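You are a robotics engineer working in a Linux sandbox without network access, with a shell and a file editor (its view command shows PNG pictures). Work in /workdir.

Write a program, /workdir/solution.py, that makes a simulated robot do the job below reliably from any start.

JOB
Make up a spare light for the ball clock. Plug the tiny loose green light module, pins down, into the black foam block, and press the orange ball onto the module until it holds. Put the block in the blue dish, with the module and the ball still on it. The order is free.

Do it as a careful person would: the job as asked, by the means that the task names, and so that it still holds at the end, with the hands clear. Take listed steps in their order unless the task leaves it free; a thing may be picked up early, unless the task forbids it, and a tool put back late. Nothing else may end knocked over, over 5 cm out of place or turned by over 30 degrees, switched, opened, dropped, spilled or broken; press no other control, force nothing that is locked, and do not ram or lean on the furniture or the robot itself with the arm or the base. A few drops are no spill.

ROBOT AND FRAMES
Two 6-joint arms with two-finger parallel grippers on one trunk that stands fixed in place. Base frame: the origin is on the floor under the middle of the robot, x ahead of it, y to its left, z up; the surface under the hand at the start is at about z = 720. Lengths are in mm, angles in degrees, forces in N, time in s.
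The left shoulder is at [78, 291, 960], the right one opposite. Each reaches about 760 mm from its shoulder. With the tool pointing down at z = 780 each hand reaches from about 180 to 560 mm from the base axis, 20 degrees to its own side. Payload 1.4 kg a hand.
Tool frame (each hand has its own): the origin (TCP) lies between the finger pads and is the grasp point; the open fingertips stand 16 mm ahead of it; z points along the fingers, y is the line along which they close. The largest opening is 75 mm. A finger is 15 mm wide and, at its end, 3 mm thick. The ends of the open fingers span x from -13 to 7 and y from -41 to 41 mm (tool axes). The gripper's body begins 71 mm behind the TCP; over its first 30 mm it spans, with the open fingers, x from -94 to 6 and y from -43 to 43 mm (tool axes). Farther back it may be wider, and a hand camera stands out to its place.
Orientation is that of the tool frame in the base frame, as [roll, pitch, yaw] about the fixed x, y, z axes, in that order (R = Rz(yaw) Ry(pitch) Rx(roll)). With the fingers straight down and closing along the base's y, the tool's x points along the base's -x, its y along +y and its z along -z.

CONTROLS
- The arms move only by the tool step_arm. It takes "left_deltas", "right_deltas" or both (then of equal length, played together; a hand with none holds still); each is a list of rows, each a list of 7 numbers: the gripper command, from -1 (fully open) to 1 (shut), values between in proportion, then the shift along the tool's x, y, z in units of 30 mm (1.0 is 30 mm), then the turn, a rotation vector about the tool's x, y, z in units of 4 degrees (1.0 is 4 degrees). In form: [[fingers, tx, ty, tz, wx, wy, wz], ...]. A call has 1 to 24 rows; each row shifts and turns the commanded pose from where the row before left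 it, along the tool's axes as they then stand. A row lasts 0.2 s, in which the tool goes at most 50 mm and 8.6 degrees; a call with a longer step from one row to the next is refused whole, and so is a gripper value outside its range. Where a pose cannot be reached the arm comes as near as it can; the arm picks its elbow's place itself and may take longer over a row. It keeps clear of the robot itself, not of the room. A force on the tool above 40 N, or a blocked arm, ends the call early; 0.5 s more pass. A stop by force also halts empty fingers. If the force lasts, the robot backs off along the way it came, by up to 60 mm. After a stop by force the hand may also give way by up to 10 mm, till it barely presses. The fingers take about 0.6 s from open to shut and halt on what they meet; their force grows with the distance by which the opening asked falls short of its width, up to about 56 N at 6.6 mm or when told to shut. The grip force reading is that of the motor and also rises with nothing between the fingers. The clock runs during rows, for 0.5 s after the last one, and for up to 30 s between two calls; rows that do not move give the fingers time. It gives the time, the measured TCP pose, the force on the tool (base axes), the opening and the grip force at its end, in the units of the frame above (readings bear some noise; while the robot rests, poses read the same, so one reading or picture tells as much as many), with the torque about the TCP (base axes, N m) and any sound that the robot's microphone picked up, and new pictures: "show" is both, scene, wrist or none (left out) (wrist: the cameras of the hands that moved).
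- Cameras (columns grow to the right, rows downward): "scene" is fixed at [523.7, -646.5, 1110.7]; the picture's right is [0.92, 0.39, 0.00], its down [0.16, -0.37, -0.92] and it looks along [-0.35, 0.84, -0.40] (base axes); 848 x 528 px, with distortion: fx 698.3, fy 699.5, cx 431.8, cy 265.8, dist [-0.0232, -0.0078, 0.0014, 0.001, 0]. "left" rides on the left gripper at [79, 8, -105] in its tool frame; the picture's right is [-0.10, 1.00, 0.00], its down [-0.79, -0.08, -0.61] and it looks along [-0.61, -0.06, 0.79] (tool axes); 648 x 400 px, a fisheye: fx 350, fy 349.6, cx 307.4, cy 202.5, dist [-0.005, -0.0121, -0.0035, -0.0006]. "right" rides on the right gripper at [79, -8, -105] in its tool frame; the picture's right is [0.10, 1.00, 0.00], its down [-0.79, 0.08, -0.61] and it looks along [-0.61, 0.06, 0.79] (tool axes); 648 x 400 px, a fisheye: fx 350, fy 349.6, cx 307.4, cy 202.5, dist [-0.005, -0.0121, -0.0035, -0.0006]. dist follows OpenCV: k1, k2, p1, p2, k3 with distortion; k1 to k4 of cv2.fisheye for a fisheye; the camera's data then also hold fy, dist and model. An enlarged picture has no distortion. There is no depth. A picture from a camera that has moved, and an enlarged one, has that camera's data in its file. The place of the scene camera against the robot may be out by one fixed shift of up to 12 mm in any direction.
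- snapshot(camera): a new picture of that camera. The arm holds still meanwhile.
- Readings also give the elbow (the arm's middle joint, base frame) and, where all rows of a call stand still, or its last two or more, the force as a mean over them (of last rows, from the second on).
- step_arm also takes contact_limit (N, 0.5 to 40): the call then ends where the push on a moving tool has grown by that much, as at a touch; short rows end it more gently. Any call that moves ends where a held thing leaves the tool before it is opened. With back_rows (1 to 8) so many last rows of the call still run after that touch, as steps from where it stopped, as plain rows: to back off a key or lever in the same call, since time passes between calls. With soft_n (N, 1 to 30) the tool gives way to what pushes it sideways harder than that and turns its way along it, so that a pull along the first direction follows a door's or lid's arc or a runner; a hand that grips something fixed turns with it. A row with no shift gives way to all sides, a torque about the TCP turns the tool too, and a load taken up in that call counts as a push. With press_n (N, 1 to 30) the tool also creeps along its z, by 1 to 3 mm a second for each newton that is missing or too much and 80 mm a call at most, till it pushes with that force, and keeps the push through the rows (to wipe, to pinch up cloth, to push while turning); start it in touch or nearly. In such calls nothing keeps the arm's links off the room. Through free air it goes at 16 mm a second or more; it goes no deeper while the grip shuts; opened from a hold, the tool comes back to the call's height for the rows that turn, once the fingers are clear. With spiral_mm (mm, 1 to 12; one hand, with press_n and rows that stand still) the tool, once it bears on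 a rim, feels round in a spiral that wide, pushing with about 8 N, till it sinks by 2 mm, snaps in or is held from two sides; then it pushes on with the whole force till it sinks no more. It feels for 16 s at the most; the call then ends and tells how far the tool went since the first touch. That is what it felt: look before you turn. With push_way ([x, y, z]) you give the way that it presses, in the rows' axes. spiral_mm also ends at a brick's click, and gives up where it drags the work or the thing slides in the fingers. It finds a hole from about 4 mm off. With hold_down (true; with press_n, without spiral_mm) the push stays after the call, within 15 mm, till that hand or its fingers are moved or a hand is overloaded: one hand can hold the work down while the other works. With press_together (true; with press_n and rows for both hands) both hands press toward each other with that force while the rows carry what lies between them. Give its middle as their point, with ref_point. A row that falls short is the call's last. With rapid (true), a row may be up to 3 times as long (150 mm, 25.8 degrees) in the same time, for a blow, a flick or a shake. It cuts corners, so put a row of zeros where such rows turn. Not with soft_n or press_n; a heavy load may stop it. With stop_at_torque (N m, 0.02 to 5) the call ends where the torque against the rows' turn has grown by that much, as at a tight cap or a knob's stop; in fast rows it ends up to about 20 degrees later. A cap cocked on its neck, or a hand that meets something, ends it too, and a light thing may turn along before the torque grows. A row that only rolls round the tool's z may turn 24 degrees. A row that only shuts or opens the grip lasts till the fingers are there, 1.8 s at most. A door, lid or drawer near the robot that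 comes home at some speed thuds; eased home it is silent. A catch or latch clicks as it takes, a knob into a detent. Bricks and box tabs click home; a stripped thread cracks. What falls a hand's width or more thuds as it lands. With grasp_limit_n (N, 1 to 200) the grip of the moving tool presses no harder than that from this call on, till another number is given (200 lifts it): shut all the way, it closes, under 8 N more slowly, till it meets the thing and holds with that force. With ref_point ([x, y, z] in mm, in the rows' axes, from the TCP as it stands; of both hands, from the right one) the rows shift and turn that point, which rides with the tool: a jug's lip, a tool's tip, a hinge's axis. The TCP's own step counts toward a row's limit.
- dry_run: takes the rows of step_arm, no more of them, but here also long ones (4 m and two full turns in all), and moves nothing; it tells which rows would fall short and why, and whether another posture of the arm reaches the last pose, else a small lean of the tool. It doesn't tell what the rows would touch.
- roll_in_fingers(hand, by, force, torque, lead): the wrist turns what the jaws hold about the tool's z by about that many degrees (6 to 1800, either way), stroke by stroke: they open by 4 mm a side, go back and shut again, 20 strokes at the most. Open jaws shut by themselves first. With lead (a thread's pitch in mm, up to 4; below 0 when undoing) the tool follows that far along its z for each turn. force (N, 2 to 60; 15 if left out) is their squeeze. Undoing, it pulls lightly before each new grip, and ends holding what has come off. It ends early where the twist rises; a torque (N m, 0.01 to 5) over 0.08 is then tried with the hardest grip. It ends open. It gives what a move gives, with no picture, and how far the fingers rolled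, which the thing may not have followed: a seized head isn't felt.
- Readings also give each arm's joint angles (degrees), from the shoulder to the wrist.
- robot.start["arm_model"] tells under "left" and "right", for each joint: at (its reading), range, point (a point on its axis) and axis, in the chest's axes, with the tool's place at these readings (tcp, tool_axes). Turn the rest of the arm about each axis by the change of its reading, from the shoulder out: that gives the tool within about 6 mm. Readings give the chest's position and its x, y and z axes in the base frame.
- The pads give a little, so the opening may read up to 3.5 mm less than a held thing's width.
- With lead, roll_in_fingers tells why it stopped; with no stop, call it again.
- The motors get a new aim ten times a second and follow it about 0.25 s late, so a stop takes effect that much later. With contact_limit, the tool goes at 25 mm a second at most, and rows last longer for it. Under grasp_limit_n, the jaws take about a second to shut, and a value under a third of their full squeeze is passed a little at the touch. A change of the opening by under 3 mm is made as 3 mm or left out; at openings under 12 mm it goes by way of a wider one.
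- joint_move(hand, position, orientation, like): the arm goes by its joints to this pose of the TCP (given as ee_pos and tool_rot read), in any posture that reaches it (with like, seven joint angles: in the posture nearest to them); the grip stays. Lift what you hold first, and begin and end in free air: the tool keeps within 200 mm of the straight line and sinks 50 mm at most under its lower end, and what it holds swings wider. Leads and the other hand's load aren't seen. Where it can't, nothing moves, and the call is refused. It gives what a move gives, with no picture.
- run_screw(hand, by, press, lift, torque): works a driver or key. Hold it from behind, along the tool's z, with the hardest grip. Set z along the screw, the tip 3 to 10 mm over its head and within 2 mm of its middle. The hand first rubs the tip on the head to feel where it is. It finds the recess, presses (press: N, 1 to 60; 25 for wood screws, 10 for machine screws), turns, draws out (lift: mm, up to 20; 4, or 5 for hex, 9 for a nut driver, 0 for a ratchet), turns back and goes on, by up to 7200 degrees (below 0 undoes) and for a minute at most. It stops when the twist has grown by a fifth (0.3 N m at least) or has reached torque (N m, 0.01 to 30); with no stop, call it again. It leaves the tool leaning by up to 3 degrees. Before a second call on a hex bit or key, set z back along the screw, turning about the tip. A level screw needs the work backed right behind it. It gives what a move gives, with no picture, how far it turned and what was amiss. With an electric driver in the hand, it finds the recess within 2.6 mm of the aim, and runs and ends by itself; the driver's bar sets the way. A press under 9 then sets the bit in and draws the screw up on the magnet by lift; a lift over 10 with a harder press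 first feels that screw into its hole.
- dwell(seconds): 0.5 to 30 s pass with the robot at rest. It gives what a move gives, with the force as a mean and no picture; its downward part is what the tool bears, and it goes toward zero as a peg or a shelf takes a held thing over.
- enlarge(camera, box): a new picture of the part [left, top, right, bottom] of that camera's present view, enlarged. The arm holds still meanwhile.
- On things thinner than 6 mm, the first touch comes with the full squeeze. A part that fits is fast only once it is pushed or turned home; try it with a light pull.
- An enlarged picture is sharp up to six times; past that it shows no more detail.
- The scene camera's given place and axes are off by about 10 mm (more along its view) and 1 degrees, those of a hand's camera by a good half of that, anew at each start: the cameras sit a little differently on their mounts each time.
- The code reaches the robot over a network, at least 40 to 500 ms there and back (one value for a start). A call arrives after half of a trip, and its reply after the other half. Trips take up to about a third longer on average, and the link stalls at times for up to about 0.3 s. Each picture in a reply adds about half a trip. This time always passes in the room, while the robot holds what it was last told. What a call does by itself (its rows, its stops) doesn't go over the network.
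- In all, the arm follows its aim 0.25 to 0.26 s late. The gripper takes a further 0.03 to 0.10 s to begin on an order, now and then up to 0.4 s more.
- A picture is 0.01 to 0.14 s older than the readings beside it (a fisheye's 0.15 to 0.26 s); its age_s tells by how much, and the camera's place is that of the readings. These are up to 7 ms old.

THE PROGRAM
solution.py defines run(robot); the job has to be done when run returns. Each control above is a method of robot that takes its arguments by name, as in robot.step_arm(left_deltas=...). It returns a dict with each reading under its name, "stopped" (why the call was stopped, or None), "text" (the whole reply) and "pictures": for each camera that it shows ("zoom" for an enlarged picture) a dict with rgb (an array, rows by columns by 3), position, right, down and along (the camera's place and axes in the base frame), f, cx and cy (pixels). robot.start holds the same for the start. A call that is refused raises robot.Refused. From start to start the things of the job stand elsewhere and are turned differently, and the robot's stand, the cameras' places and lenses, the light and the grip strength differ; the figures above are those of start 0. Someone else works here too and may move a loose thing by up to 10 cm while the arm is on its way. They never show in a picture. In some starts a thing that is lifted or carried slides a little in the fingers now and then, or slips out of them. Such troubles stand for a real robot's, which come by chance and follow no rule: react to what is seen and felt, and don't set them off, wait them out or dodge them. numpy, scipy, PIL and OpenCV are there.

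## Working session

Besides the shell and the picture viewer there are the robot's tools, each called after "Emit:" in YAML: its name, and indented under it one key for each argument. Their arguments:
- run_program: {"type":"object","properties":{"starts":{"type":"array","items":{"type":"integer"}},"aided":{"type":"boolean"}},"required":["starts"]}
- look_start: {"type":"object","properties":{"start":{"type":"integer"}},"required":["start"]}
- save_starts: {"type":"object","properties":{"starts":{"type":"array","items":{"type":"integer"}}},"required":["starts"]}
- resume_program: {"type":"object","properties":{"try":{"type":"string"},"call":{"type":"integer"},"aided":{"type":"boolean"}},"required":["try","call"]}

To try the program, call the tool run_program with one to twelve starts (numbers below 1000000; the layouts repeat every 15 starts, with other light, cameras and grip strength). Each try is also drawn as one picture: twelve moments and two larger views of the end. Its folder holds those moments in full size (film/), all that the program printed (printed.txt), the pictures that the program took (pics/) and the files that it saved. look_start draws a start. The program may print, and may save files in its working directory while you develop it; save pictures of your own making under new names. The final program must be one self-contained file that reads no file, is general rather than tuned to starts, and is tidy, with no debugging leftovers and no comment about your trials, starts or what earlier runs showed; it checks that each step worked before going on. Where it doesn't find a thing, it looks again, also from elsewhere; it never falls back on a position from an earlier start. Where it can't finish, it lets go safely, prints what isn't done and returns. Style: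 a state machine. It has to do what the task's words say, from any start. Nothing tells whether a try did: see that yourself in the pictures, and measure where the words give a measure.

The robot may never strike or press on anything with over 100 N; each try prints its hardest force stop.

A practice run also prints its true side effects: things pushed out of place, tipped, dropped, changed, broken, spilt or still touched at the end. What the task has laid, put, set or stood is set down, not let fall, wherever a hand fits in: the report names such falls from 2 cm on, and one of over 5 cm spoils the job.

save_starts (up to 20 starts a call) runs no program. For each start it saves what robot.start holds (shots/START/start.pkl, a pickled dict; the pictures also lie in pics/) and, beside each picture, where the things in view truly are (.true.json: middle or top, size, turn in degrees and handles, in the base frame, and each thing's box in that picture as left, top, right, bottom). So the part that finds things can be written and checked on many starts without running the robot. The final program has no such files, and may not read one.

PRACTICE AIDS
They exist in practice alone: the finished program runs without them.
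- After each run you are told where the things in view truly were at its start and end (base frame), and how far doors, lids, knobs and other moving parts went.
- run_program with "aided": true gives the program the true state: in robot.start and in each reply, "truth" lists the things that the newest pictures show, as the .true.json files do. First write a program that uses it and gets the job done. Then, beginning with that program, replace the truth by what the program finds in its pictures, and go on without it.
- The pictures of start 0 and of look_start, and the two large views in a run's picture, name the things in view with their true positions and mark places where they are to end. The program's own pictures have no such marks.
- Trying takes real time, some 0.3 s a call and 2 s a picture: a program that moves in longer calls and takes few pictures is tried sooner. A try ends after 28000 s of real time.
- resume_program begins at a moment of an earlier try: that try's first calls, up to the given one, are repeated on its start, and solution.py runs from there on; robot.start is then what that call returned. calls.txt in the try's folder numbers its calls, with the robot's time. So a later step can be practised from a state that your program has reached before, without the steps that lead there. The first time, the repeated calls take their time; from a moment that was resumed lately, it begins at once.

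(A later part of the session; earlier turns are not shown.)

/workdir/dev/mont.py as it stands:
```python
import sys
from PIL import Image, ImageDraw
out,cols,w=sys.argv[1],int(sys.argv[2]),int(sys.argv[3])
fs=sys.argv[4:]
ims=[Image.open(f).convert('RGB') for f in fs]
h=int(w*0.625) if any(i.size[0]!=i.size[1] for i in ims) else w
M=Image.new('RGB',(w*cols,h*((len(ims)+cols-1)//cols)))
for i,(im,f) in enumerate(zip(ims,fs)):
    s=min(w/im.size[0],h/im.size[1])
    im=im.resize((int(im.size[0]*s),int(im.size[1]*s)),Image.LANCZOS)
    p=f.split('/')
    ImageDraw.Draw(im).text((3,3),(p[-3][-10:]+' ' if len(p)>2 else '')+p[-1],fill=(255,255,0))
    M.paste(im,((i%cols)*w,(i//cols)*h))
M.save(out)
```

View /workdir/dev/a.png

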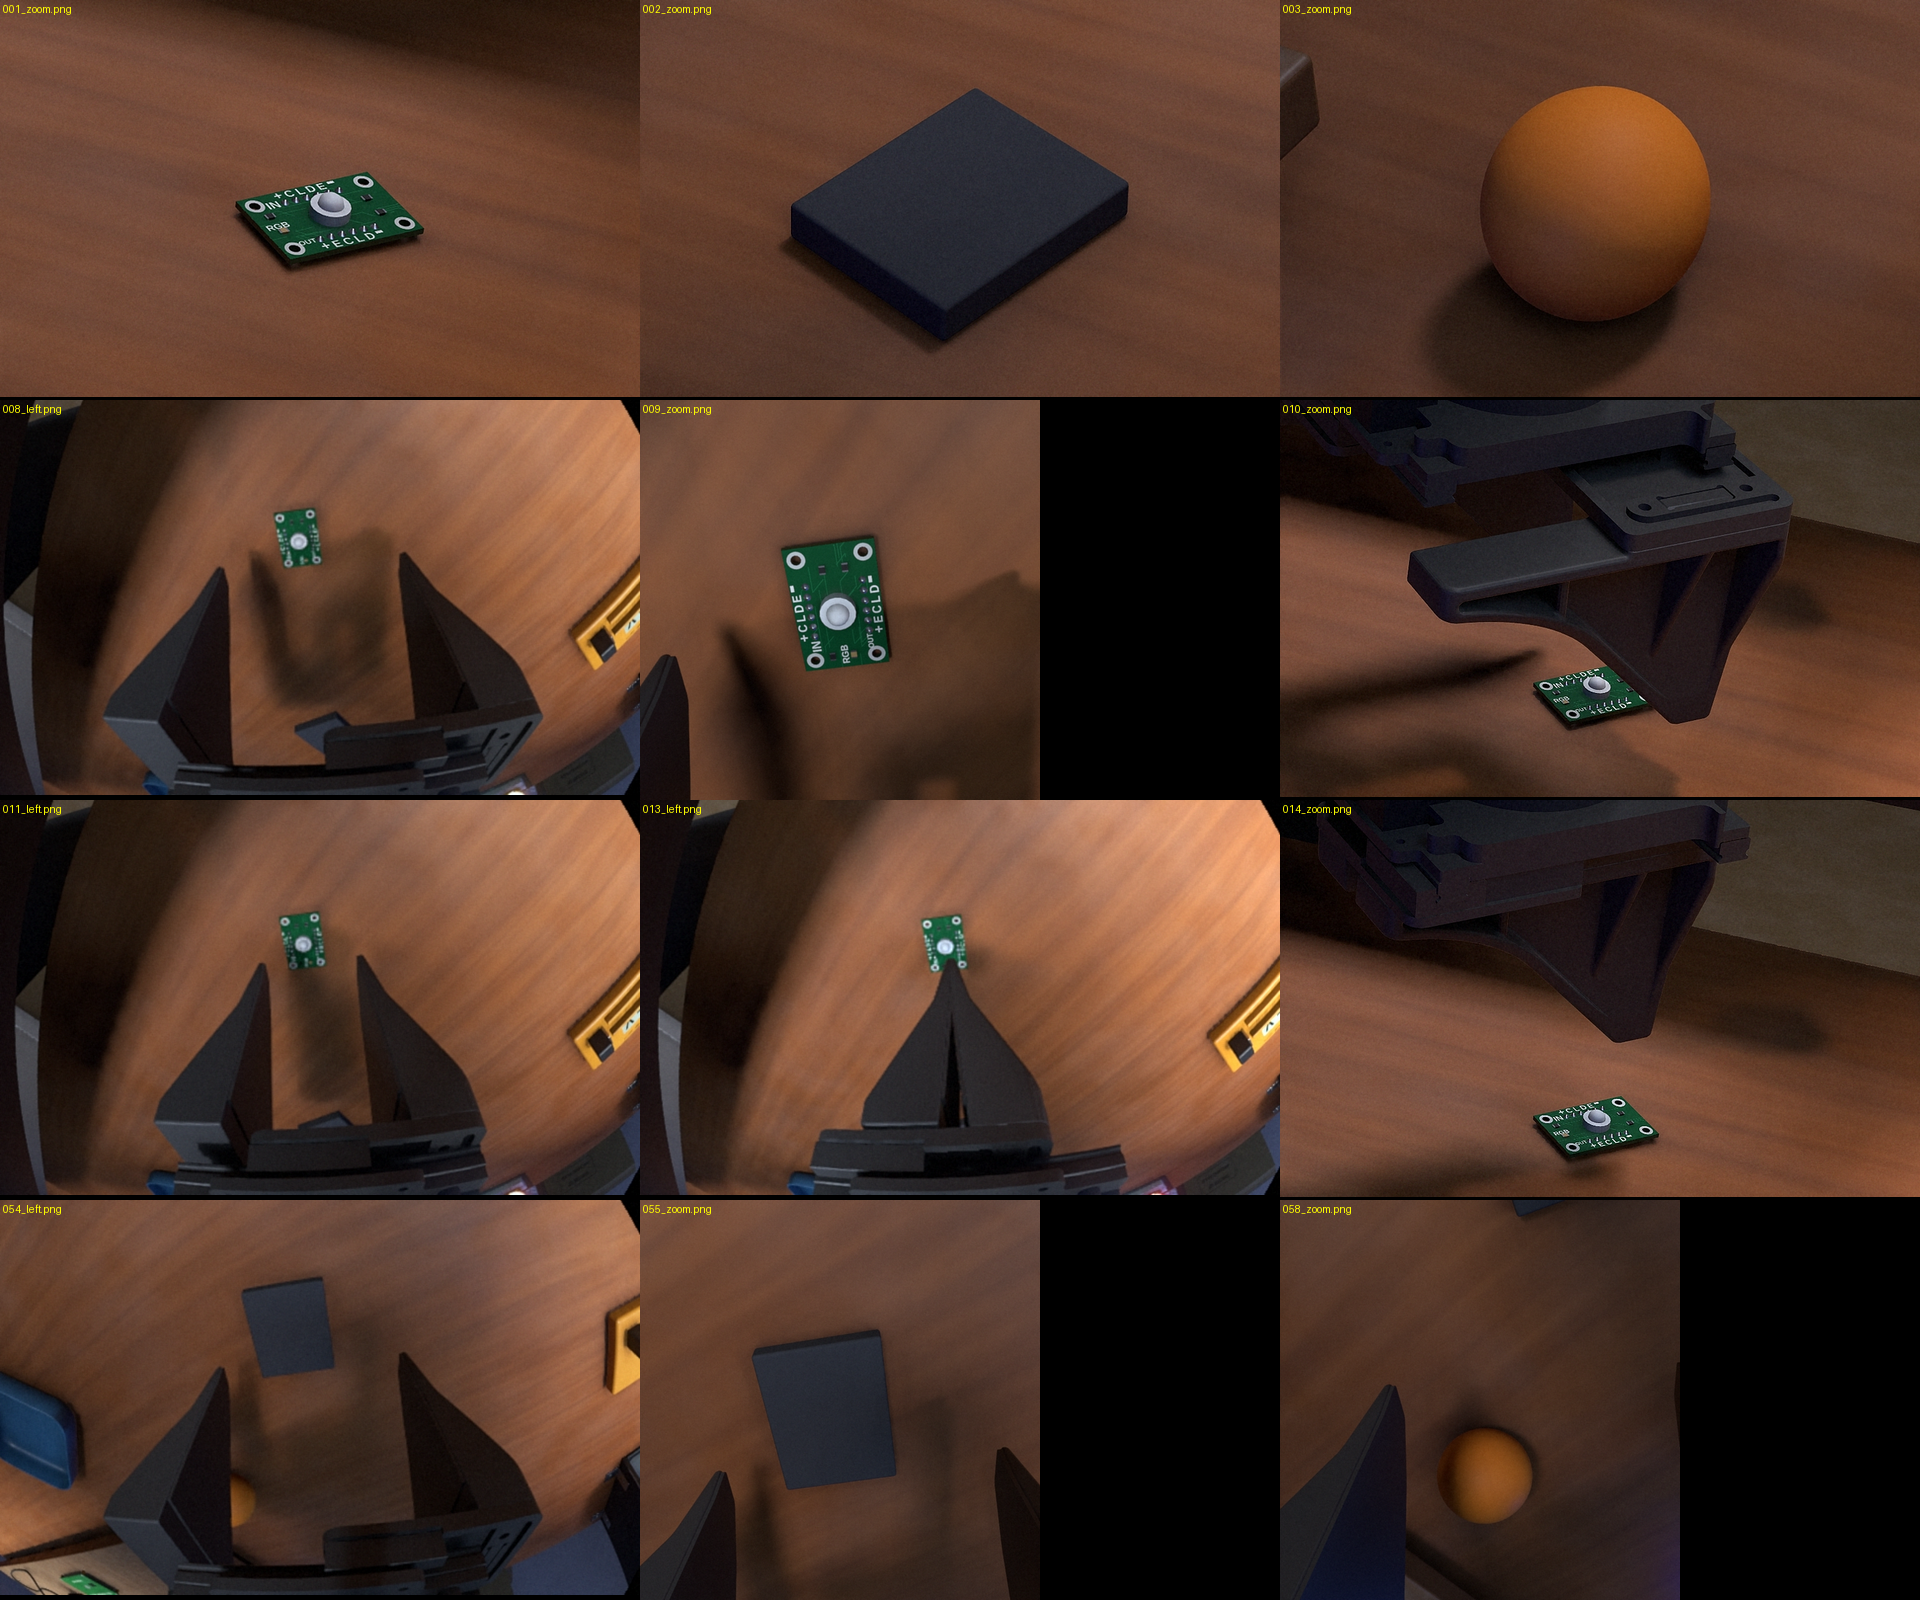

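```bash
cd /workdir; cat > dev/kin.py <<'EOF'
import pickle, numpy as np
from scipy.spatial.transform import Rotation as Rot
from scipy.optimize import least_squares
d=pickle.load(open('/workdir/shots/15/start.pkl','rb'))
def fk(h,q):
    m=d['arm_model'][h]; R=np.eye(3); t=np.zeros(3)
    for i in range(7):
        a=np.array(m['axis'][i]); p=np.array(m['point'][i])
        Ri=Rot.from_rotvec(a*np.radians(q[i]-m['at'][i])).as_matrix()
        t=t+R@(p-Ri@p); R=R@Ri
    return R@np.array(m['tcp'])+t+d['chest position'], R@np.array(m['tool_axes']).T
def ori(yaw,tilt=0,az=0):
    return Rot.from_rotvec(np.radians(tilt)*np.array([np.sin(np.radians(az)),-np.cos(np.radians(az)),0])).as_matrix()@Rot.from_euler('xyz',[180,0,180+yaw],degrees=True).as_matrix()
def ik(h,p,R):
    m=d['arm_model'][h]; rg=np.array(m['range']); idx=[0,1,3,4,5,6]
    def f(x):
        q=np.zeros(7); q[idx]=x; pp,RR=fk(h,q)
        return np.r_[pp-p,200*Rot.from_matrix(RR@R.T).as_rotvec()]
    s=least_squares(f,np.array(m['at'])[idx],bounds=(rg[idx,0],rg[idx,1]))
    return s.x.round(0),np.linalg.norm(s.fun).round(1)
if __name__=='__main__':
    print(fk('left',[22.7, 8.9, 0.0, 126.8, 43.7, 90.0, 22.7]))
    print(ik('left',np.array([447.4,3.3,822.5]),ori(-31.4)))
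    print(ik('left',np.array([480,-40,810]),ori(-40)))
    for tilt in [0,10,20,30,40]:
        for r in [250,350,450,500,550,600,650,700]:
            print(tilt,r,ik('left',np.array([60+r,300,740]),ori(0,tilt,0)),ik('left',np.array([60+r,300,800]),ori(0,tilt,0)))
EOF
python3 dev/kin.py; grep -n "joint" runs/002_start15/printed.txt | cut -c1-200; cat runs/002_start15/pics/057_left.json
```

```text
(array([271.86350299, 193.08568492, 846.60953513]), array([[-9.99960274e-01,  1.08946565e-04,  9.53021769e-03],
       [ 8.31977114e-05,  1.00002445e+00, -3.96548796e-03],
       [-9.50864598e-03, -3.96928137e-03, -9.99976130e-01]]))
(array([37., 79., 14., 87., 90.,  6.]), np.float64(3.8))
(array([39., 80., 14., 78., 90., -1.]), np.float64(35.9))
0 250 (array([  0.,  30., 129.,  21.,  90.,   0.]), np.float64(0.0)) (array([  0.,  19., 127.,  34.,  90.,   0.]), np.float64(0.0))
0 350 (array([  0.,  45., 101.,  35.,  90.,   0.]), np.float64(0.0)) (array([ 0., 37., 98., 45., 90.,  0.]), np.float64(0.0))
0 450 (array([ 0., 65., 60., 55., 90.,  0.]), np.float64(0.0)) (array([ 0., 60., 57., 64., 90.,  0.]), np.float64(0.0))
0 500 (array([ 0., 88., 14., 77., 90.,  0.]), np.float64(5.2)) (array([ 0., 81., 14., 83., 90.,  0.]), np.float64(9.0))
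0 550 (array([ 0., 87., 14., 71., 90.,  0.]), np.float64(37.1)) (array([ 0., 81., 14., 76., 90.,  0.]), np.float64(40.9))
0 600 (array([ 0., 88., 14., 63., 90.,  0.]), np.float64(68.7)) (array([ 0., 81., 14., 69., 90.,  0.]), np.float64(72.3))
0 650 (array([ 0., 88., 14., 56., 90.,  0.]), np.float64(100.5)) (array([ 0., 82., 14., 61., 90.,  0.]), np.float64(103.7))
0 700 (array([ 0., 89., 14., 49., 90.,  0.]), np.float64(132.7)) (array([ 0., 83., 14., 53., 90.,  0.]), np.float64(135.4))
10 250 (array([  0.,  23., 140.,   6.,  90.,   0.]), np.float64(0.0)) (array([  0.,  11., 137.,  22.,  90.,   0.]), np.float64(0.0))
10 350 (array([  0.,  37., 114.,  19.,  90.,   0.]), np.float64(0.0)) (array([  0.,  29., 111.,  31.,  90.,   0.]), np.float64(0.0))
10 450 (array([ 0., 54., 80., 35., 90.,  0.]), np.float64(0.0)) (array([ 0., 48., 77., 45., 90.,  0.]), np.float64(0.0))
10 500 (array([ 0., 67., 56., 48., 90.,  0.]), np.float64(0.0)) (array([ 0., 62., 51., 57., 90.,  0.]), np.float64(0.0))
10 550 (array([ 0., 87., 14., 67., 90.,  0.]), np.float64(10.1)) (array([ 0., 81., 14., 72., 90.,  0.]), np.float64(14.0))
10 600 (array([ 0., 88., 14., 59., 90.,  0.]), np.float64(41.7)) (array([ 0., 81., 14., 65., 90.,  0.]), np.float64(45.3))
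10 650 (array([ 0., 88., 14., 52., 90.,  0.]), np.float64(73.7)) (array([ 0., 82., 14., 57., 90.,  0.]), np.float64(76.8))
10 700 (array([ 0., 89., 14., 44., 90.,  0.]), np.float64(106.4)) (array([ 0., 84., 14., 49., 90.,  0.]), np.float64(108.7))
20 250 (array([  0.,  19., 151.,  -9.,  90.,   0.]), np.float64(0.0)) (array([  0.,   3., 147.,  10.,  90.,   0.]), np.float64(0.0))
20 350 (array([  0.,  32., 125.,   3.,  90.,   0.]), np.float64(0.0)) (array([  0.,  22., 123.,  16.,  90.,   0.]), np.float64(0.0))
20 450 (array([ 0., 47., 96., 17., 90.,  0.]), np.float64(0.0)) (array([ 0., 40., 93., 27., 90.,  0.]), np.float64(0.0))
20 500 (array([ 0., 56., 77., 27., 90.,  0.]), np.float64(0.0)) (array([ 0., 50., 74., 36., 90.,  0.]), np.float64(0.0))
20 550 (array([ 0., 69., 51., 40., 90.,  0.]), np.float64(0.0)) (array([ 0., 65., 46., 49., 90.,  0.]), np.float64(0.0))
20 600 (array([ 0., 88., 14., 55., 90.,  0.]), np.float64(14.9)) (array([ 0., 82., 14., 61., 90.,  0.]), np.float64(18.3))
20 650 (array([ 0., 89., 14., 47., 90.,  0.]), np.float64(47.2)) (array([ 0., 83., 14., 52., 90.,  0.]), np.float64(50.0))
20 700 (array([ 0., 90., 14., 39., 90.,  0.]), np.float64(80.4)) (array([ 0., 84., 14., 44., 90.,  0.]), np.float64(82.4))
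30 250 (array([  0.,  17., 160., -28.,  90.,   0.]), np.float64(0.0)) (array([  0.,  -3., 157.,  -4.,  90.,   0.]), np.float64(0.0))
30 350 (array([  0.,  29., 136., -15.,  90.,   0.]), np.float64(0.0)) (array([  0.,  16., 134.,  -0.,  90.,   0.]), np.float64(0.0))
30 450 (array([  0.,  42., 109.,  -1.,  90.,   0.]), np.float64(0.0)) (array([  0.,  33., 107.,  10.,  90.,   0.]), np.float64(0.0))
30 500 (array([ 0., 50., 93.,  7., 90.,  0.]), np.float64(0.0)) (array([ 0., 43., 91., 17., 90.,  0.]), np.float64(0.0))
30 550 (array([ 0., 60., 73., 17., 90.,  0.]), np.float64(0.0)) (array([ 0., 53., 71., 26., 90.,  0.]), np.float64(0.0))
30 600 (array([ 0., 74., 44., 32., 90.,  0.]), np.float64(0.0)) (array([ 0., 69., 40., 41., 90.,  0.]), np.float64(0.0))
30 650 (array([ 0., 90., 14., 42., 90.,  0.]), np.float64(21.0)) (array([ 0., 83., 14., 48., 90.,  0.]), np.float64(23.4))
30 700 (array([ 0., 91., 14., 34., 90.,  0.]), np.float64(55.0)) (array([ 0., 85., 14., 39., 90.,  0.]), np.float64(56.4))
40 250 (array([  0.,  22., 169., -52.,  90.,   0.]), np.float64(0.0)) (array([  0.,  -7., 167., -20.,  90.,   0.]), np.float64(0.0))
40 350 (array([  0.,  29., 146., -35.,  90.,   0.]), np.float64(0.0)) (array([  0.,  13., 144., -18.,  90.,   0.]), np.float64(0.0))
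40 450 (array([  0.,  40., 120., -20.,  90.,   0.]), np.float64(0.0)) (array([  0.,  29., 119.,  -8.,  90.,   0.]), np.float64(0.0))
40 500 (array([  0.,  47., 106., -12.,  90.,   0.]), np.float64(0.0)) (array([  0.,  38., 104.,  -2.,  90.,   0.]), np.float64(0.0))
40 550 (array([ 0., 55., 89., -3., 90.,  0.]), np.float64(0.0)) (array([ 0., 47., 88.,  6., 90.,  0.]), np.float64(0.0))
40 600 (array([ 0., 64., 68.,  7., 90.,  0.]), np.float64(0.0)) (array([ 0., 58., 67., 16., 90.,  0.]), np.float64(0.0))
40 650 (array([ 0., 82., 33., 26., 90.,  0.]), np.float64(0.0)) (array([ 0., 77., 29., 35., 90.,  0.]), np.float64(0.0))
40 700 (array([ 0., 92., 14., 28., 90.,  0.]), np.float64(30.3)) (array([ 0., 86., 14., 34., 90.,  0.]), np.float64(30.9))
17:left_joint angles: [22.7, 8.9, 0.0, 126.8, 43.7, 90.0, 22.7]
25:right_joint angles: [31.4, 16.1, 0.0, 83.5, 80.0, 90.3, 31.3]
27:left joints allow a turn about the tool's z of: [150.0, -100.0]
30:dict_keys(['stopped', 'text', 'time', 'left_ee_pos', 'left_tool_rot', 'left_wrist_force', 'left_moment', 'left_width', 'left_gripper_force', 'left_joint angles', 'left_elbow', 'right_ee_pos', 'righ
75:{'stopped': None, 'text': 'left hand would fall short: row 1, 2, 3 (row 1: joint 4 at its end (1 is at the shoulder); short by 94.0 mm and 0.0 degrees; no clear posture reaches the last pose from h
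{"position": [382.1, 52.5, 924.5], "right": [0.6024, 0.7982, 0.0013], "down": [0.6169, -0.4666, 0.6338], "along": [0.5065, -0.381, -0.7735], "f": 350.0, "cx": 307.4, "cy": 202.5, "fy": 349.6, "dist": [-0.005, -0.0121, -0.0035, -0.0006], "model": "fisheye", "age_s": 0.241}
```

View /workdir/runs/002_start15/film.png

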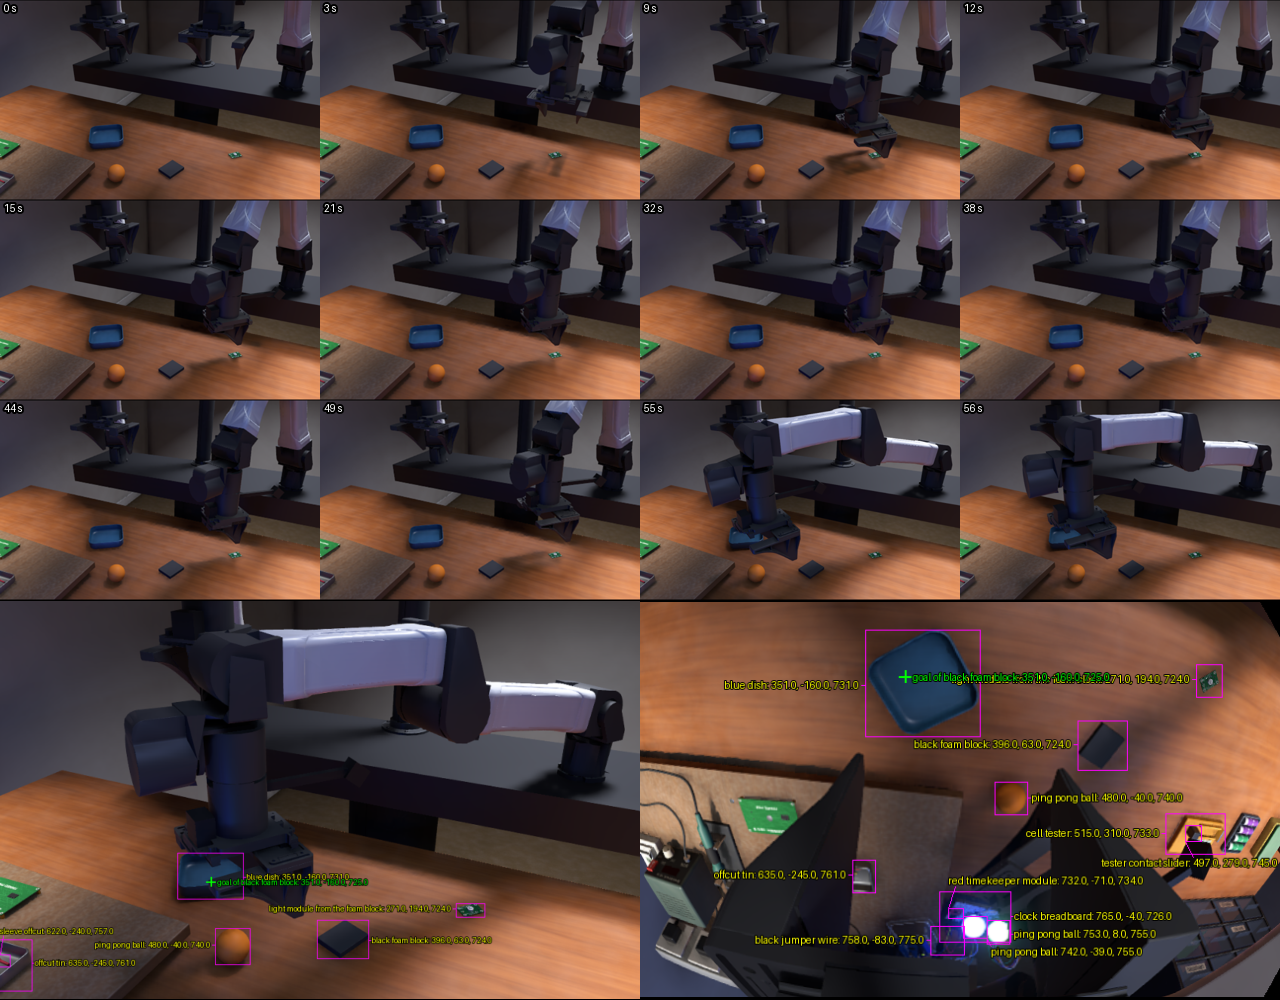

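```bash
cd /workdir; cat > dev/base0.py <<'EOF'
import numpy as np, cv2, pickle
from scipy.spatial.transform import Rotation as Rot

def pose(r,h):
    return np.array(r[h+'_ee_pos'],float), Rot.from_euler('xyz',r[h+'_tool_rot'],degrees=True).as_matrix()
def down(yaw,tilt=0):
    return (Rot.from_euler('z',yaw,degrees=True)*Rot.from_euler('y',-tilt,degrees=True)*Rot.from_euler('xyz',[180,0,180],degrees=True)).as_matrix()
def rows_between(p0,R0,p1,R1,g,step=25,ang=6):
    rv=Rot.from_matrix(R0.T@R1).as_rotvec()
    n=int(max(1,np.ceil(np.linalg.norm(p1-p0)/step),np.ceil(np.degrees(np.linalg.norm(rv))/ang)))
    n=min(n,24)
    rows=[];R=R0
    for i in range(n):
        d=R.T@(p1-p0)/n
        rows.append([g,*(d/30),*(np.degrees(rv)/n/4)])
        R=R@Rot.from_rotvec(rv/n).as_matrix()
    return [[float(x) for x in r] for r in rows]
def proj(P,c):
    d=np.array(P)-c['position']; x,y,z=d@c['right'],d@c['down'],d@c['along']
    if c.get('model')=='fisheye':
        rr=np.hypot(x,y); th=np.arctan2(rr,z); return c['cx']+c['f']*th*x/rr, c['cy']+c['f']*th*y/rr
    return c['cx']+c['f']*x/z,c['cy']+c['f']*y/z
LOG=[]
class A:
    def __init__(s,robot,h):
        s.robot=robot;s.h=h;s.p,s.R=pose(robot.start,h);s.g=-1;s.last=robot.start
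    def go(s,p1=None,R1=None,g=None,step=25,extra=0,**k):
        p1=s.p if p1 is None else np.array(p1,float); R1=s.R if R1 is None else R1
        if g is not None: s.g=g
        rr=s.robot.step_arm(**{s.h+'_deltas':rows_between(s.p,s.R,p1,R1,s.g,step)+[[s.g,0,0,0,0,0,0]]*extra},**k)
        s.p,s.R=p1,R1; s.last=rr
        q,Q=pose(rr,s.h)
        print(s.h,'t',rr['time'],'cmd',s.p.round(1),'at',q,'rot',np.degrees(Rot.from_matrix(Q@s.R.T).as_rotvec()).round(1),'F',rr[s.h+'_wrist_force'],'w',rr[s.h+'_width'],rr[s.h+'_gripper_force'],rr['stopped'],{k:v for k,v in rr.items() if not k.startswith(('left','right','chest','truth','pict','text','time','stopped'))})
        if rr['pictures']: LOG.append(rr)
        return rr
    def zoom(s,cam,u,v,w,h=None):
        h=h or w
        W,H=(848,528) if cam=='scene' else (648,400)
        z=s.robot.enlarge(camera=cam,box=[max(0,int(u-w)),max(0,int(v-h)),min(W,int(u+w)),min(H,int(v+h))])
        LOG.append({**s.last,'pictures':z['pictures'],'cam':cam,'truth':z.get('truth')})
        print('zoom',cam,round(u),round(v),w,h,z['text'],z['pictures']['zoom']['rgb'].shape,z['pictures']['zoom']['f'])
        return z
def save(): pickle.dump(LOG,open('log.pkl','wb'))
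def truth(r):
    T={}
    for o in r['truth']: T.setdefault(o['name'],o)
    return T
MOD,FOAM,BALL,DISH='light module from the foam block','black foam block','ping pong ball','blue dish'
EOF
cat dev/base0.py > solution.py; cat >> solution.py <<'EOF'
def run(robot):
    T=truth(robot.start); sc=robot.start['pictures']['scene']
    L,R=A(robot,'left'),A(robot,'right')
    m=np.array(T[MOD]['centre']); b=np.array(T[BALL]['centre'])
    yaw=(T[MOD]['yaw']+90)%180-90
    rr=L.go(m+[40,-40,35],down(yaw),extra=2,show='wrist')
    L.zoom('left',*proj(m,rr['pictures']['left']),50)
    rr=L.go(m+[0,0,35],down(yaw),extra=2,show='wrist')
    L.zoom('left',*proj(m,rr['pictures']['left']),50)
    p,Q=pose(rr,'left')
    for sgn in (-1,1):
        L.zoom('left',*proj(p+Q@[3,sgn*39,10],rr['pictures']['left']),50)
    L.zoom('left',*proj(p+Q@[3,0,10],rr['pictures']['left']),120,40)
    rr=L.go(m+[-15,15,35],down(yaw,35),extra=2,show='both')
    L.zoom('left',*proj(m,rr['pictures']['left']),50)
    az=np.degrees(np.arctan2(b[1]+300,b[0]-60))
    rr=R.go(b+[0,0,60],down(az,20),extra=2,show='both')
    R.zoom('right',*proj(b,rr['pictures']['right']),100)
    rr=R.go(b+[0,0,5],step=8,extra=2,show='both')
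    rr=R.go(g=1,grasp_limit_n=15,extra=3,show='both')
    print(truth(rr)[BALL])
    rr=R.go(b+[0,0,30],step=8,extra=2,show='both')
    print(truth(rr)[BALL])
    rr=R.go([420,-40,900],down(az,50),step=12,extra=0,show='both')
    rr=R.go([450,-40,950],down(az,90),step=12,extra=2,show='both')
    print(truth(rr)[BALL])
    R.zoom('scene',*proj(truth(rr)[BALL]['centre'],sc),80,50)
    save()
EOF
```

```text
(no output)
```

Emit:
run_program:
  starts: [15]
  aided: true

```text
start 15: the program ran to its end; ended at 31 s after 17 calls; force stops 0; side effects: ball spare is still touched; picture: runs/003_start15/film.png
truly, at the start (base frame, mm): black foam block middle [396.0, 63.0, 724.0], turned -21.0 degrees; light module from the foam block middle [271.0, 194.0, 724.0], turned 134.0 degrees; blue dish middle [351.0, -160.0, 731.0], turned -145.0 degrees; ping pong ball middle [480.0, -40.0, 740.0], turned -90.0 degrees; tester contact slider middle [497.0, 279.0, 745.0], slid to -0.0 (shut 0.0, open 12.0); cell tester middle [515.0, 310.0, 733.0], turned -90.0 degrees; green carrier board middle [545.0, -355.0, 757.0], turned -86.0 degrees; sleeve offcut middle [622.0, -240.0, 757.0], turned -98.0 degrees; offcut tin middle [635.0, -245.0, 761.0], turned -84.0 degrees; alkaline cell middle [468.0, 440.0, 729.0], turned -90.0 degrees; alkaline cell middle [488.0, 440.0, 729.0], turned -90.0 degrees; small cell tray middle [500.0, 440.0, 726.0], turned -90.0 degrees; rechargeable cell middle [508.0, 440.0, 729.0], turned -90.0 degrees
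truly, at the end (base frame, mm): black foam block middle [396.0, 63.0, 724.0], turned -21.0 degrees; light module from the foam block middle [218.0, 122.0, 724.0], turned 133.0 degrees; blue dish middle [351.0, -160.0, 731.0], turned -145.0 degrees; ping pong ball middle [463.0, -39.0, 939.0], turned -65.0 degrees; tester contact slider middle [497.0, 279.0, 745.0], slid to -0.0 (shut 0.0, open 12.0); cell tester middle [515.0, 310.0, 733.0], turned -90.0 degrees; white jumper wire middle [705.0, -13.0, 756.0]; blue jumper wire middle [702.0, -9.0, 753.0]; yellow jumper wire middle [701.0, -6.0, 749.0]; alkaline cell middle [468.0, 440.0, 729.0], turned -90.0 degrees; sleeve offcut middle [622.0, -240.0, 757.0], turned -98.0 degrees; teal jumper wire middle [714.0, -2.0, 755.0]; offcut tin middle [635.0, -245.0, 761.0], turned -84.0 degrees; alkaline cell middle [488.0, 440.0, 729.0], turned -90.0 degrees; white front data wire hour plug middle [724.0, -38.0, 740.0], turned -104.0 degrees; blue front latch wire hour plug middle [724.0, -36.0, 740.0], turned -104.0 degrees
truly, parts that move: tester contact slider slides from 0 (shut) to 12 (open) mm: -0 at the start, -0 to -0 on the way, -0 at the end
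left t 3.1 cmd [311. 154. 759.] at [312.3 154.5 761.6] rot [-0.2 -0.1  0.4] F [-1.7, 0.6, 0.5] w 74.9 0.0 None {}
zoom left 288 26 50 50 5.65 times; it has an f, cx and cy of its own (648, 648, 3) 1976.0
left t 5.5 cmd [271. 194. 759.] at [270.6 194.3 756.1] rot [0.2 0.6 0.1] F [1.9, -1.7, -1.4] w 74.9 0.2 None {}
zoom left 308 157 50 50 6.26 times; it has an f, cx and cy of its own (648, 648, 3) 2190.9
zoom left 212 185 50 50 5.83 times; it has an f, cx and cy of its own (648, 648, 3) 2039.9
zoom left 405 170 50 50 5.76 times; it has an f, cx and cy of its own (648, 648, 3) 2014.5
zoom left 307 177 120 40 2.56 times; it has an f, cx and cy of its own (648, 648, 3) 895.3
left t 9.3 cmd [256. 209. 759.] at [260.7 203.7 758.1] rot [ 9.7  9.4 -0.1] F [1.7, -1.1, -1.0] w 74.9 0.0 None {}
zoom left 309 152 50 50 6.24 times; it has an f, cx and cy of its own (648, 648, 3) 2184.4
right t 13.4 cmd [480. -40. 800.] at [479.5 -42.6 802.8] rot [-0.3 -0.1 -0.5] F [-5.2, -2.8, 0.7] w 74.9 0.1 None {}
zoom right 315 95 100 100 2.76 times; it has an f, cx and cy of its own (648, 648, 3) 965.7
right t 16.8 cmd [480. -40. 745.] at [482.6 -39.8 752.8] rot [-0.  -0.5 -0.4] F [-1.3, 0.2, 1.5] w 74.9 0.1 None {}
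right t 21.1 cmd [480. -40. 745.] at [480.6 -40.2 749. ] rot [-0.1 -0.3 -0.1] F [-3.4, -1.7, 0.5] w 33.7 11.3 None {}
{'name': 'ping pong ball', 'centre': [486.0, -49.0, 740.0], 'size': [40.0, 40.0, 40.0], 'yaw': -93.0, 'tilt': 5, 'foot_top_z': [718.0, 762.0]}
right t 23.4 cmd [480. -40. 770.] at [476.5 -43.1 760.7] rot [-0.8  1.  -0.1] F [1.6, 0.4, -1.0] w 33.7 10.3 None {}
{'name': 'ping pong ball', 'centre': [481.0, -52.0, 751.0], 'size': [40.0, 40.0, 40.0], 'yaw': -93.0, 'tilt': 5, 'foot_top_z': [729.0, 773.0]}
right t 26.9 cmd [420. -40. 900.] at [420.3 -42.2 896. ] rot [-0.6  0.8 -0. ] F [4.4, 2.3, -0.1] w 33.7 11.1 None {}
right t 29.8 cmd [450. -40. 950.] at [449.7 -39.5 953.4] rot [ 0.3 -0.1 -0.1] F [-0.4, 1.3, 2.2] w 33.7 11.2 None {}
{'name': 'ping pong ball', 'centre': [463.0, -39.0, 939.0], 'size': [40.0, 40.0, 40.0], 'yaw': -65.0, 'tilt': 71, 'foot_top_z': [907.0, 972.0]}
zoom scene 304 241 80 50 5.26 times; it has an f, cx and cy of its own (527, 848, 3) 3672.2
```

```bash
cd /workdir/runs/003_start15; ls . pics | tr '\n' ' '; cd pics; python3 /workdir/dev/mont.py /workdir/dev/a.png 3 640 003_left.png 005_zoom.png 006_zoom.png 007_zoom.png 008_scene.png 010_right.png 012_right.png 013_right.png 017_zoom.png; cat 005_zoom.json; echo; cat 003_left.json; python3 -c "
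import pickle
L=pickle.load(open('../log.pkl','rb'))
print(L[7]['text'])"
```

```text
.: calls.txt film film.png log.pkl pics printed.txt solution.py  pics: 000_left.json 000_left.png 000_right.json 000_right.png 000_scene.json 000_scene.png 001_left.json 001_left.png 002_zoom.json 002_zoom.png 003_left.json 003_left.png 005_zoom.json 005_zoom.png 006_zoom.json 006_zoom.png 007_zoom.json 007_zoom.png 008_zoom.json 008_zoom.png 009_left.json 009_left.png 009_scene.json 009_scene.png 010_zoom.json 010_zoom.png 011_right.json 011_right.png 011_scene.json 011_scene.png 012_zoom.json 012_zoom.png 013_right.json 013_right.png 013_scene.json 013_scene.png 014_right.json 014_right.png 014_scene.json 014_scene.png 015_right.json 015_right.png 015_scene.json 015_scene.png 016_right.json 016_right.png 016_scene.json 016_scene.png 017_right.json 017_right.png 017_scene.json 017_scene.png 018_zoom.json 018_zoom.png {"position": [222.5, 255.6, 861.3], "right": [0.7823, 0.6229, -0.005], "down": [0.4984, -0.6212, 0.6048], "along": [0.3736, -0.4756, -0.7964], "f": 2190.9, "cx": 326.3, "cy": 625.3, "age_s": 0.234}
{"position": [222.5, 255.6, 861.3], "right": [0.7824, 0.6229, -0.005], "down": [0.4984, -0.6212, 0.6048], "along": [0.3736, -0.4756, -0.7964], "f": 350.0, "cx": 307.4, "cy": 202.5, "fy": 349.6, "dist": [-0.005, -0.0121, -0.0035, -0.0006], "model": "fisheye", "age_s": 0.229}time: 9.3
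left_ee_pos: [260.7, 203.7, 758.1]
left_tool_rot: [-179.9, 21.5, 133.9]
left_wrist_force: [1.7, -1.1, -1.0]
left_moment: [0.05, 0.06, 0.01]
left_width: 74.9
left_gripper_force: 0.0
left_joint angles: [23.7, 8.8, 0.0, 156.9, -5.7, 81.9, -21.0]
left_elbow: [115.1, 276.1, 1221.0]
left hand out of reach, approached as far as the arm can: row 5 (row 5: the arm would meet the robot's body; short by 3.0 mm and 6.0 degrees)
right_ee_pos: [312.5, -120.2, 990.9]
right_tool_rot: [-179.9, 0.5, -179.9]
right_wrist_force: [0.4, -0.5, -0.1]
right_moment: [0.0, 0.01, -0.04]
right_width: 74.9
right_gripper_force: 0.0
right_joint angles: [31.4, 16.1, 0.0, 83.5, 80.0, 90.3, 31.3]
right_elbow: [140.0, -250.8, 1214.0]
left joints allow a turn about the tool's z of: [50.0, 0.0]
chest position: [-0.0, 0.1, 959.9]
chest axes: [[1.0, 0.0, 0.0], [0.0, 1.0, 0.0], [0.0, 0.0, 1.0]]Traceback (most recent call last):
  File "/workdir/dev/mont.py", line 5, in <module>
    ims=[Image.open(f).convert('RGB') for f in fs]
         ~~~~~~~~~~^^^
    fp = builtins.open(filename, "rb")
FileNotFoundError: [Errno 2] No such file or directory: '008_scene.png'
```

View /workdir/dev/a.png

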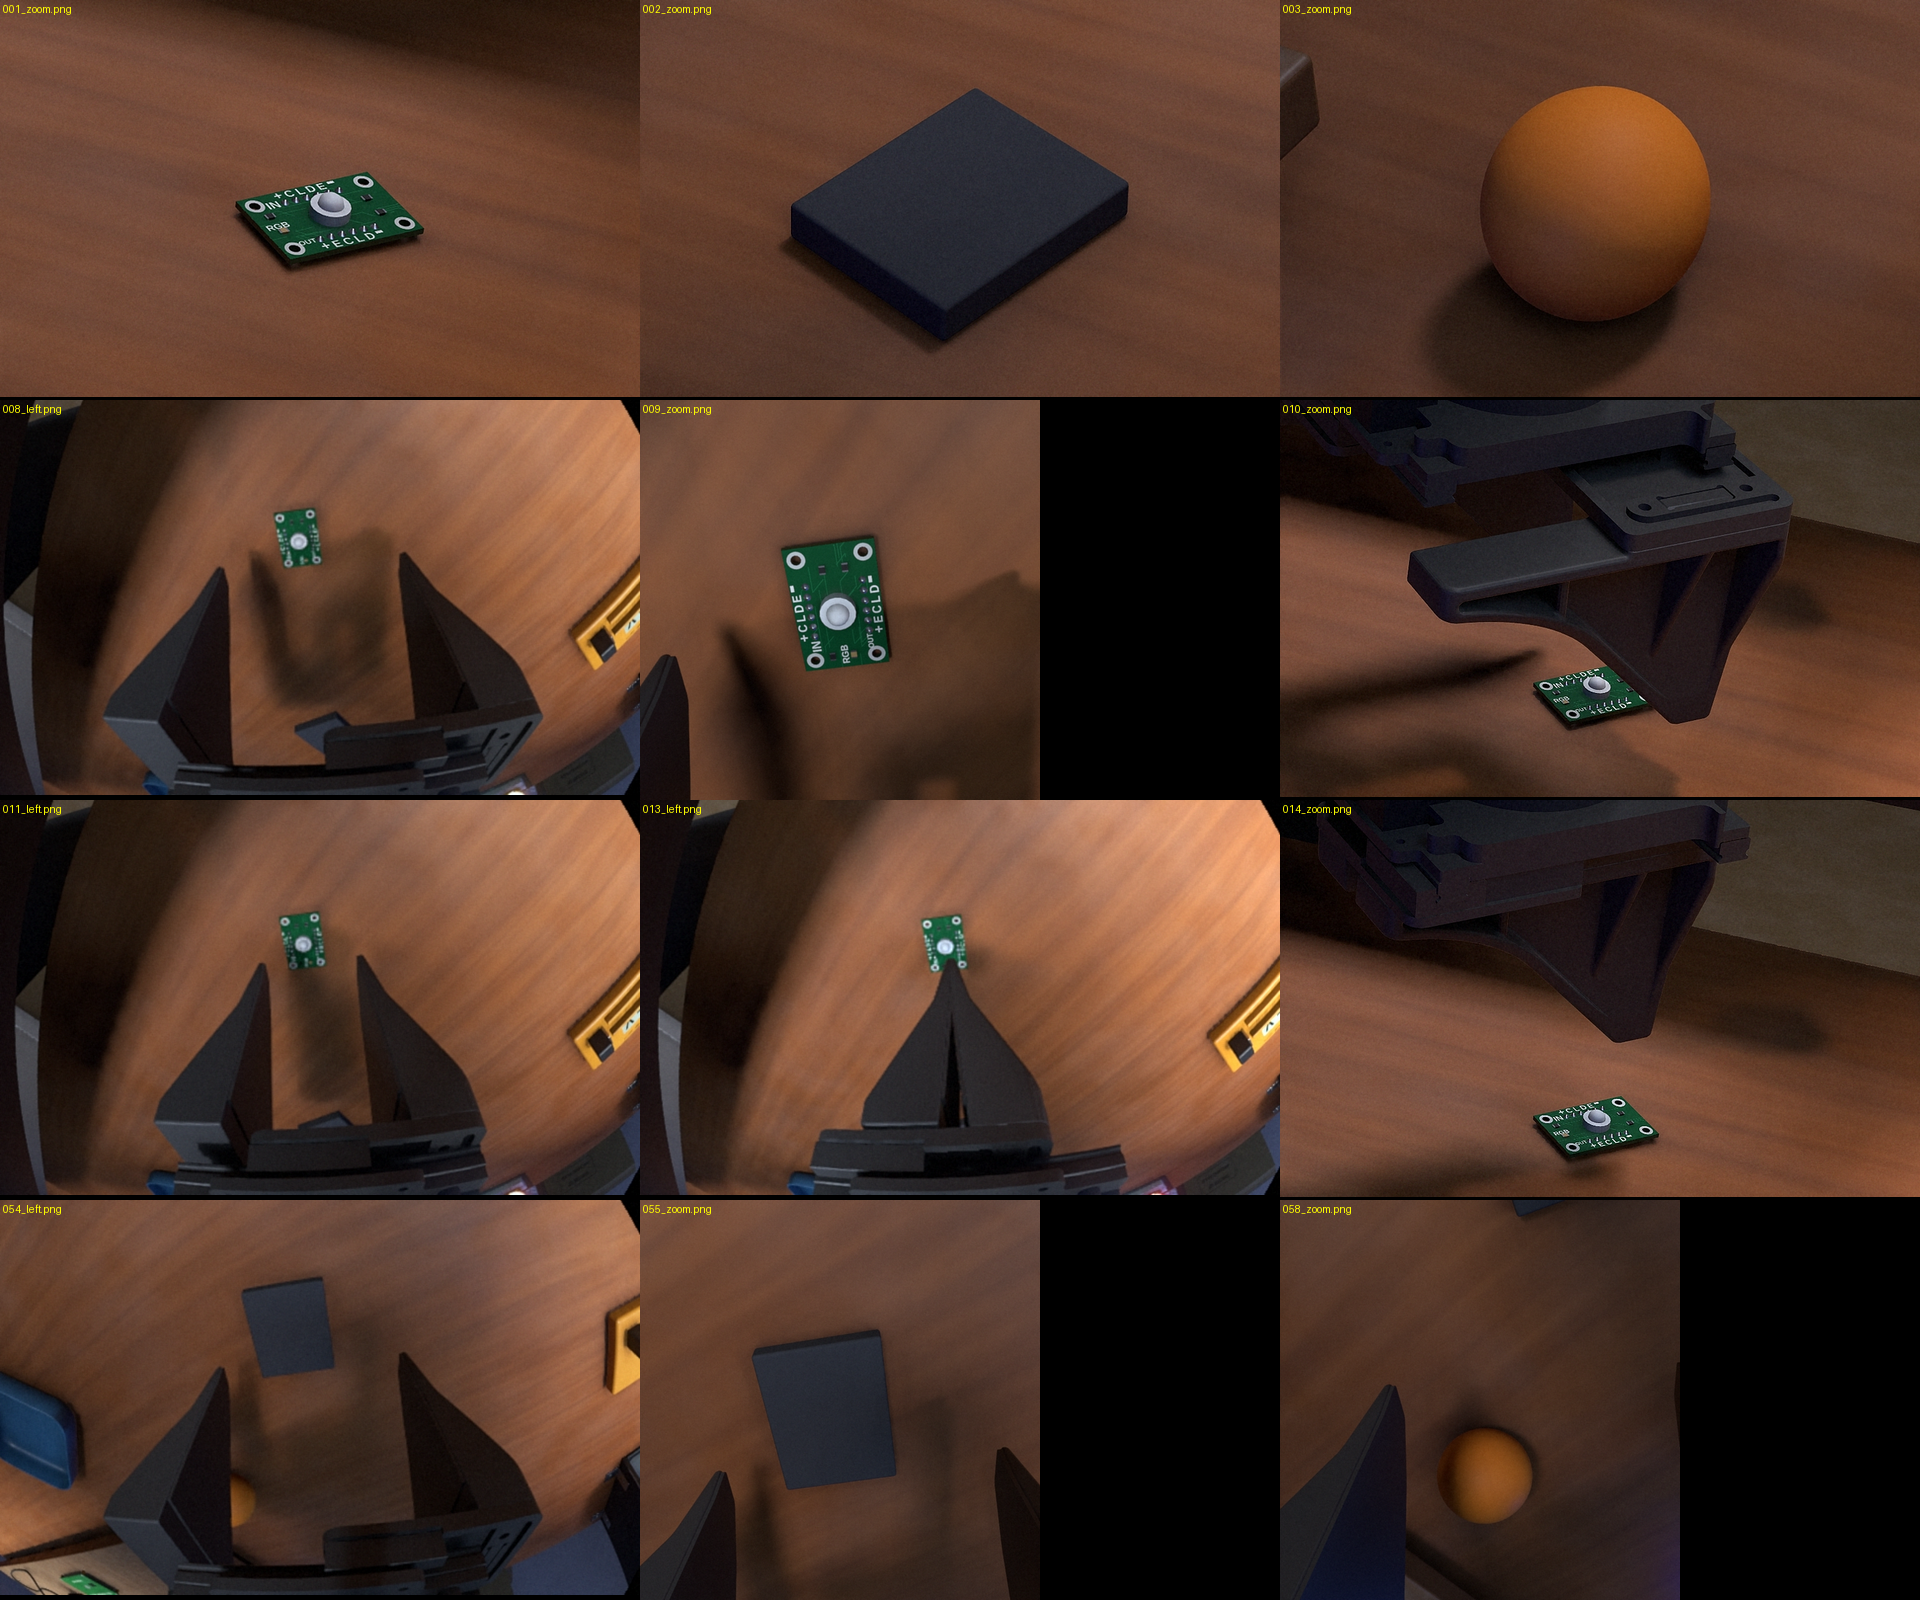

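```bash
cd /workdir/runs/003_start15/pics; python3 /workdir/dev/mont.py /workdir/dev/a.png 3 560 001_left.png 003_left.png 006_zoom.png 007_zoom.png 011_right.png 013_right.png 014_right.png 014_scene.png 018_zoom.png
```

```text
(no output)
```

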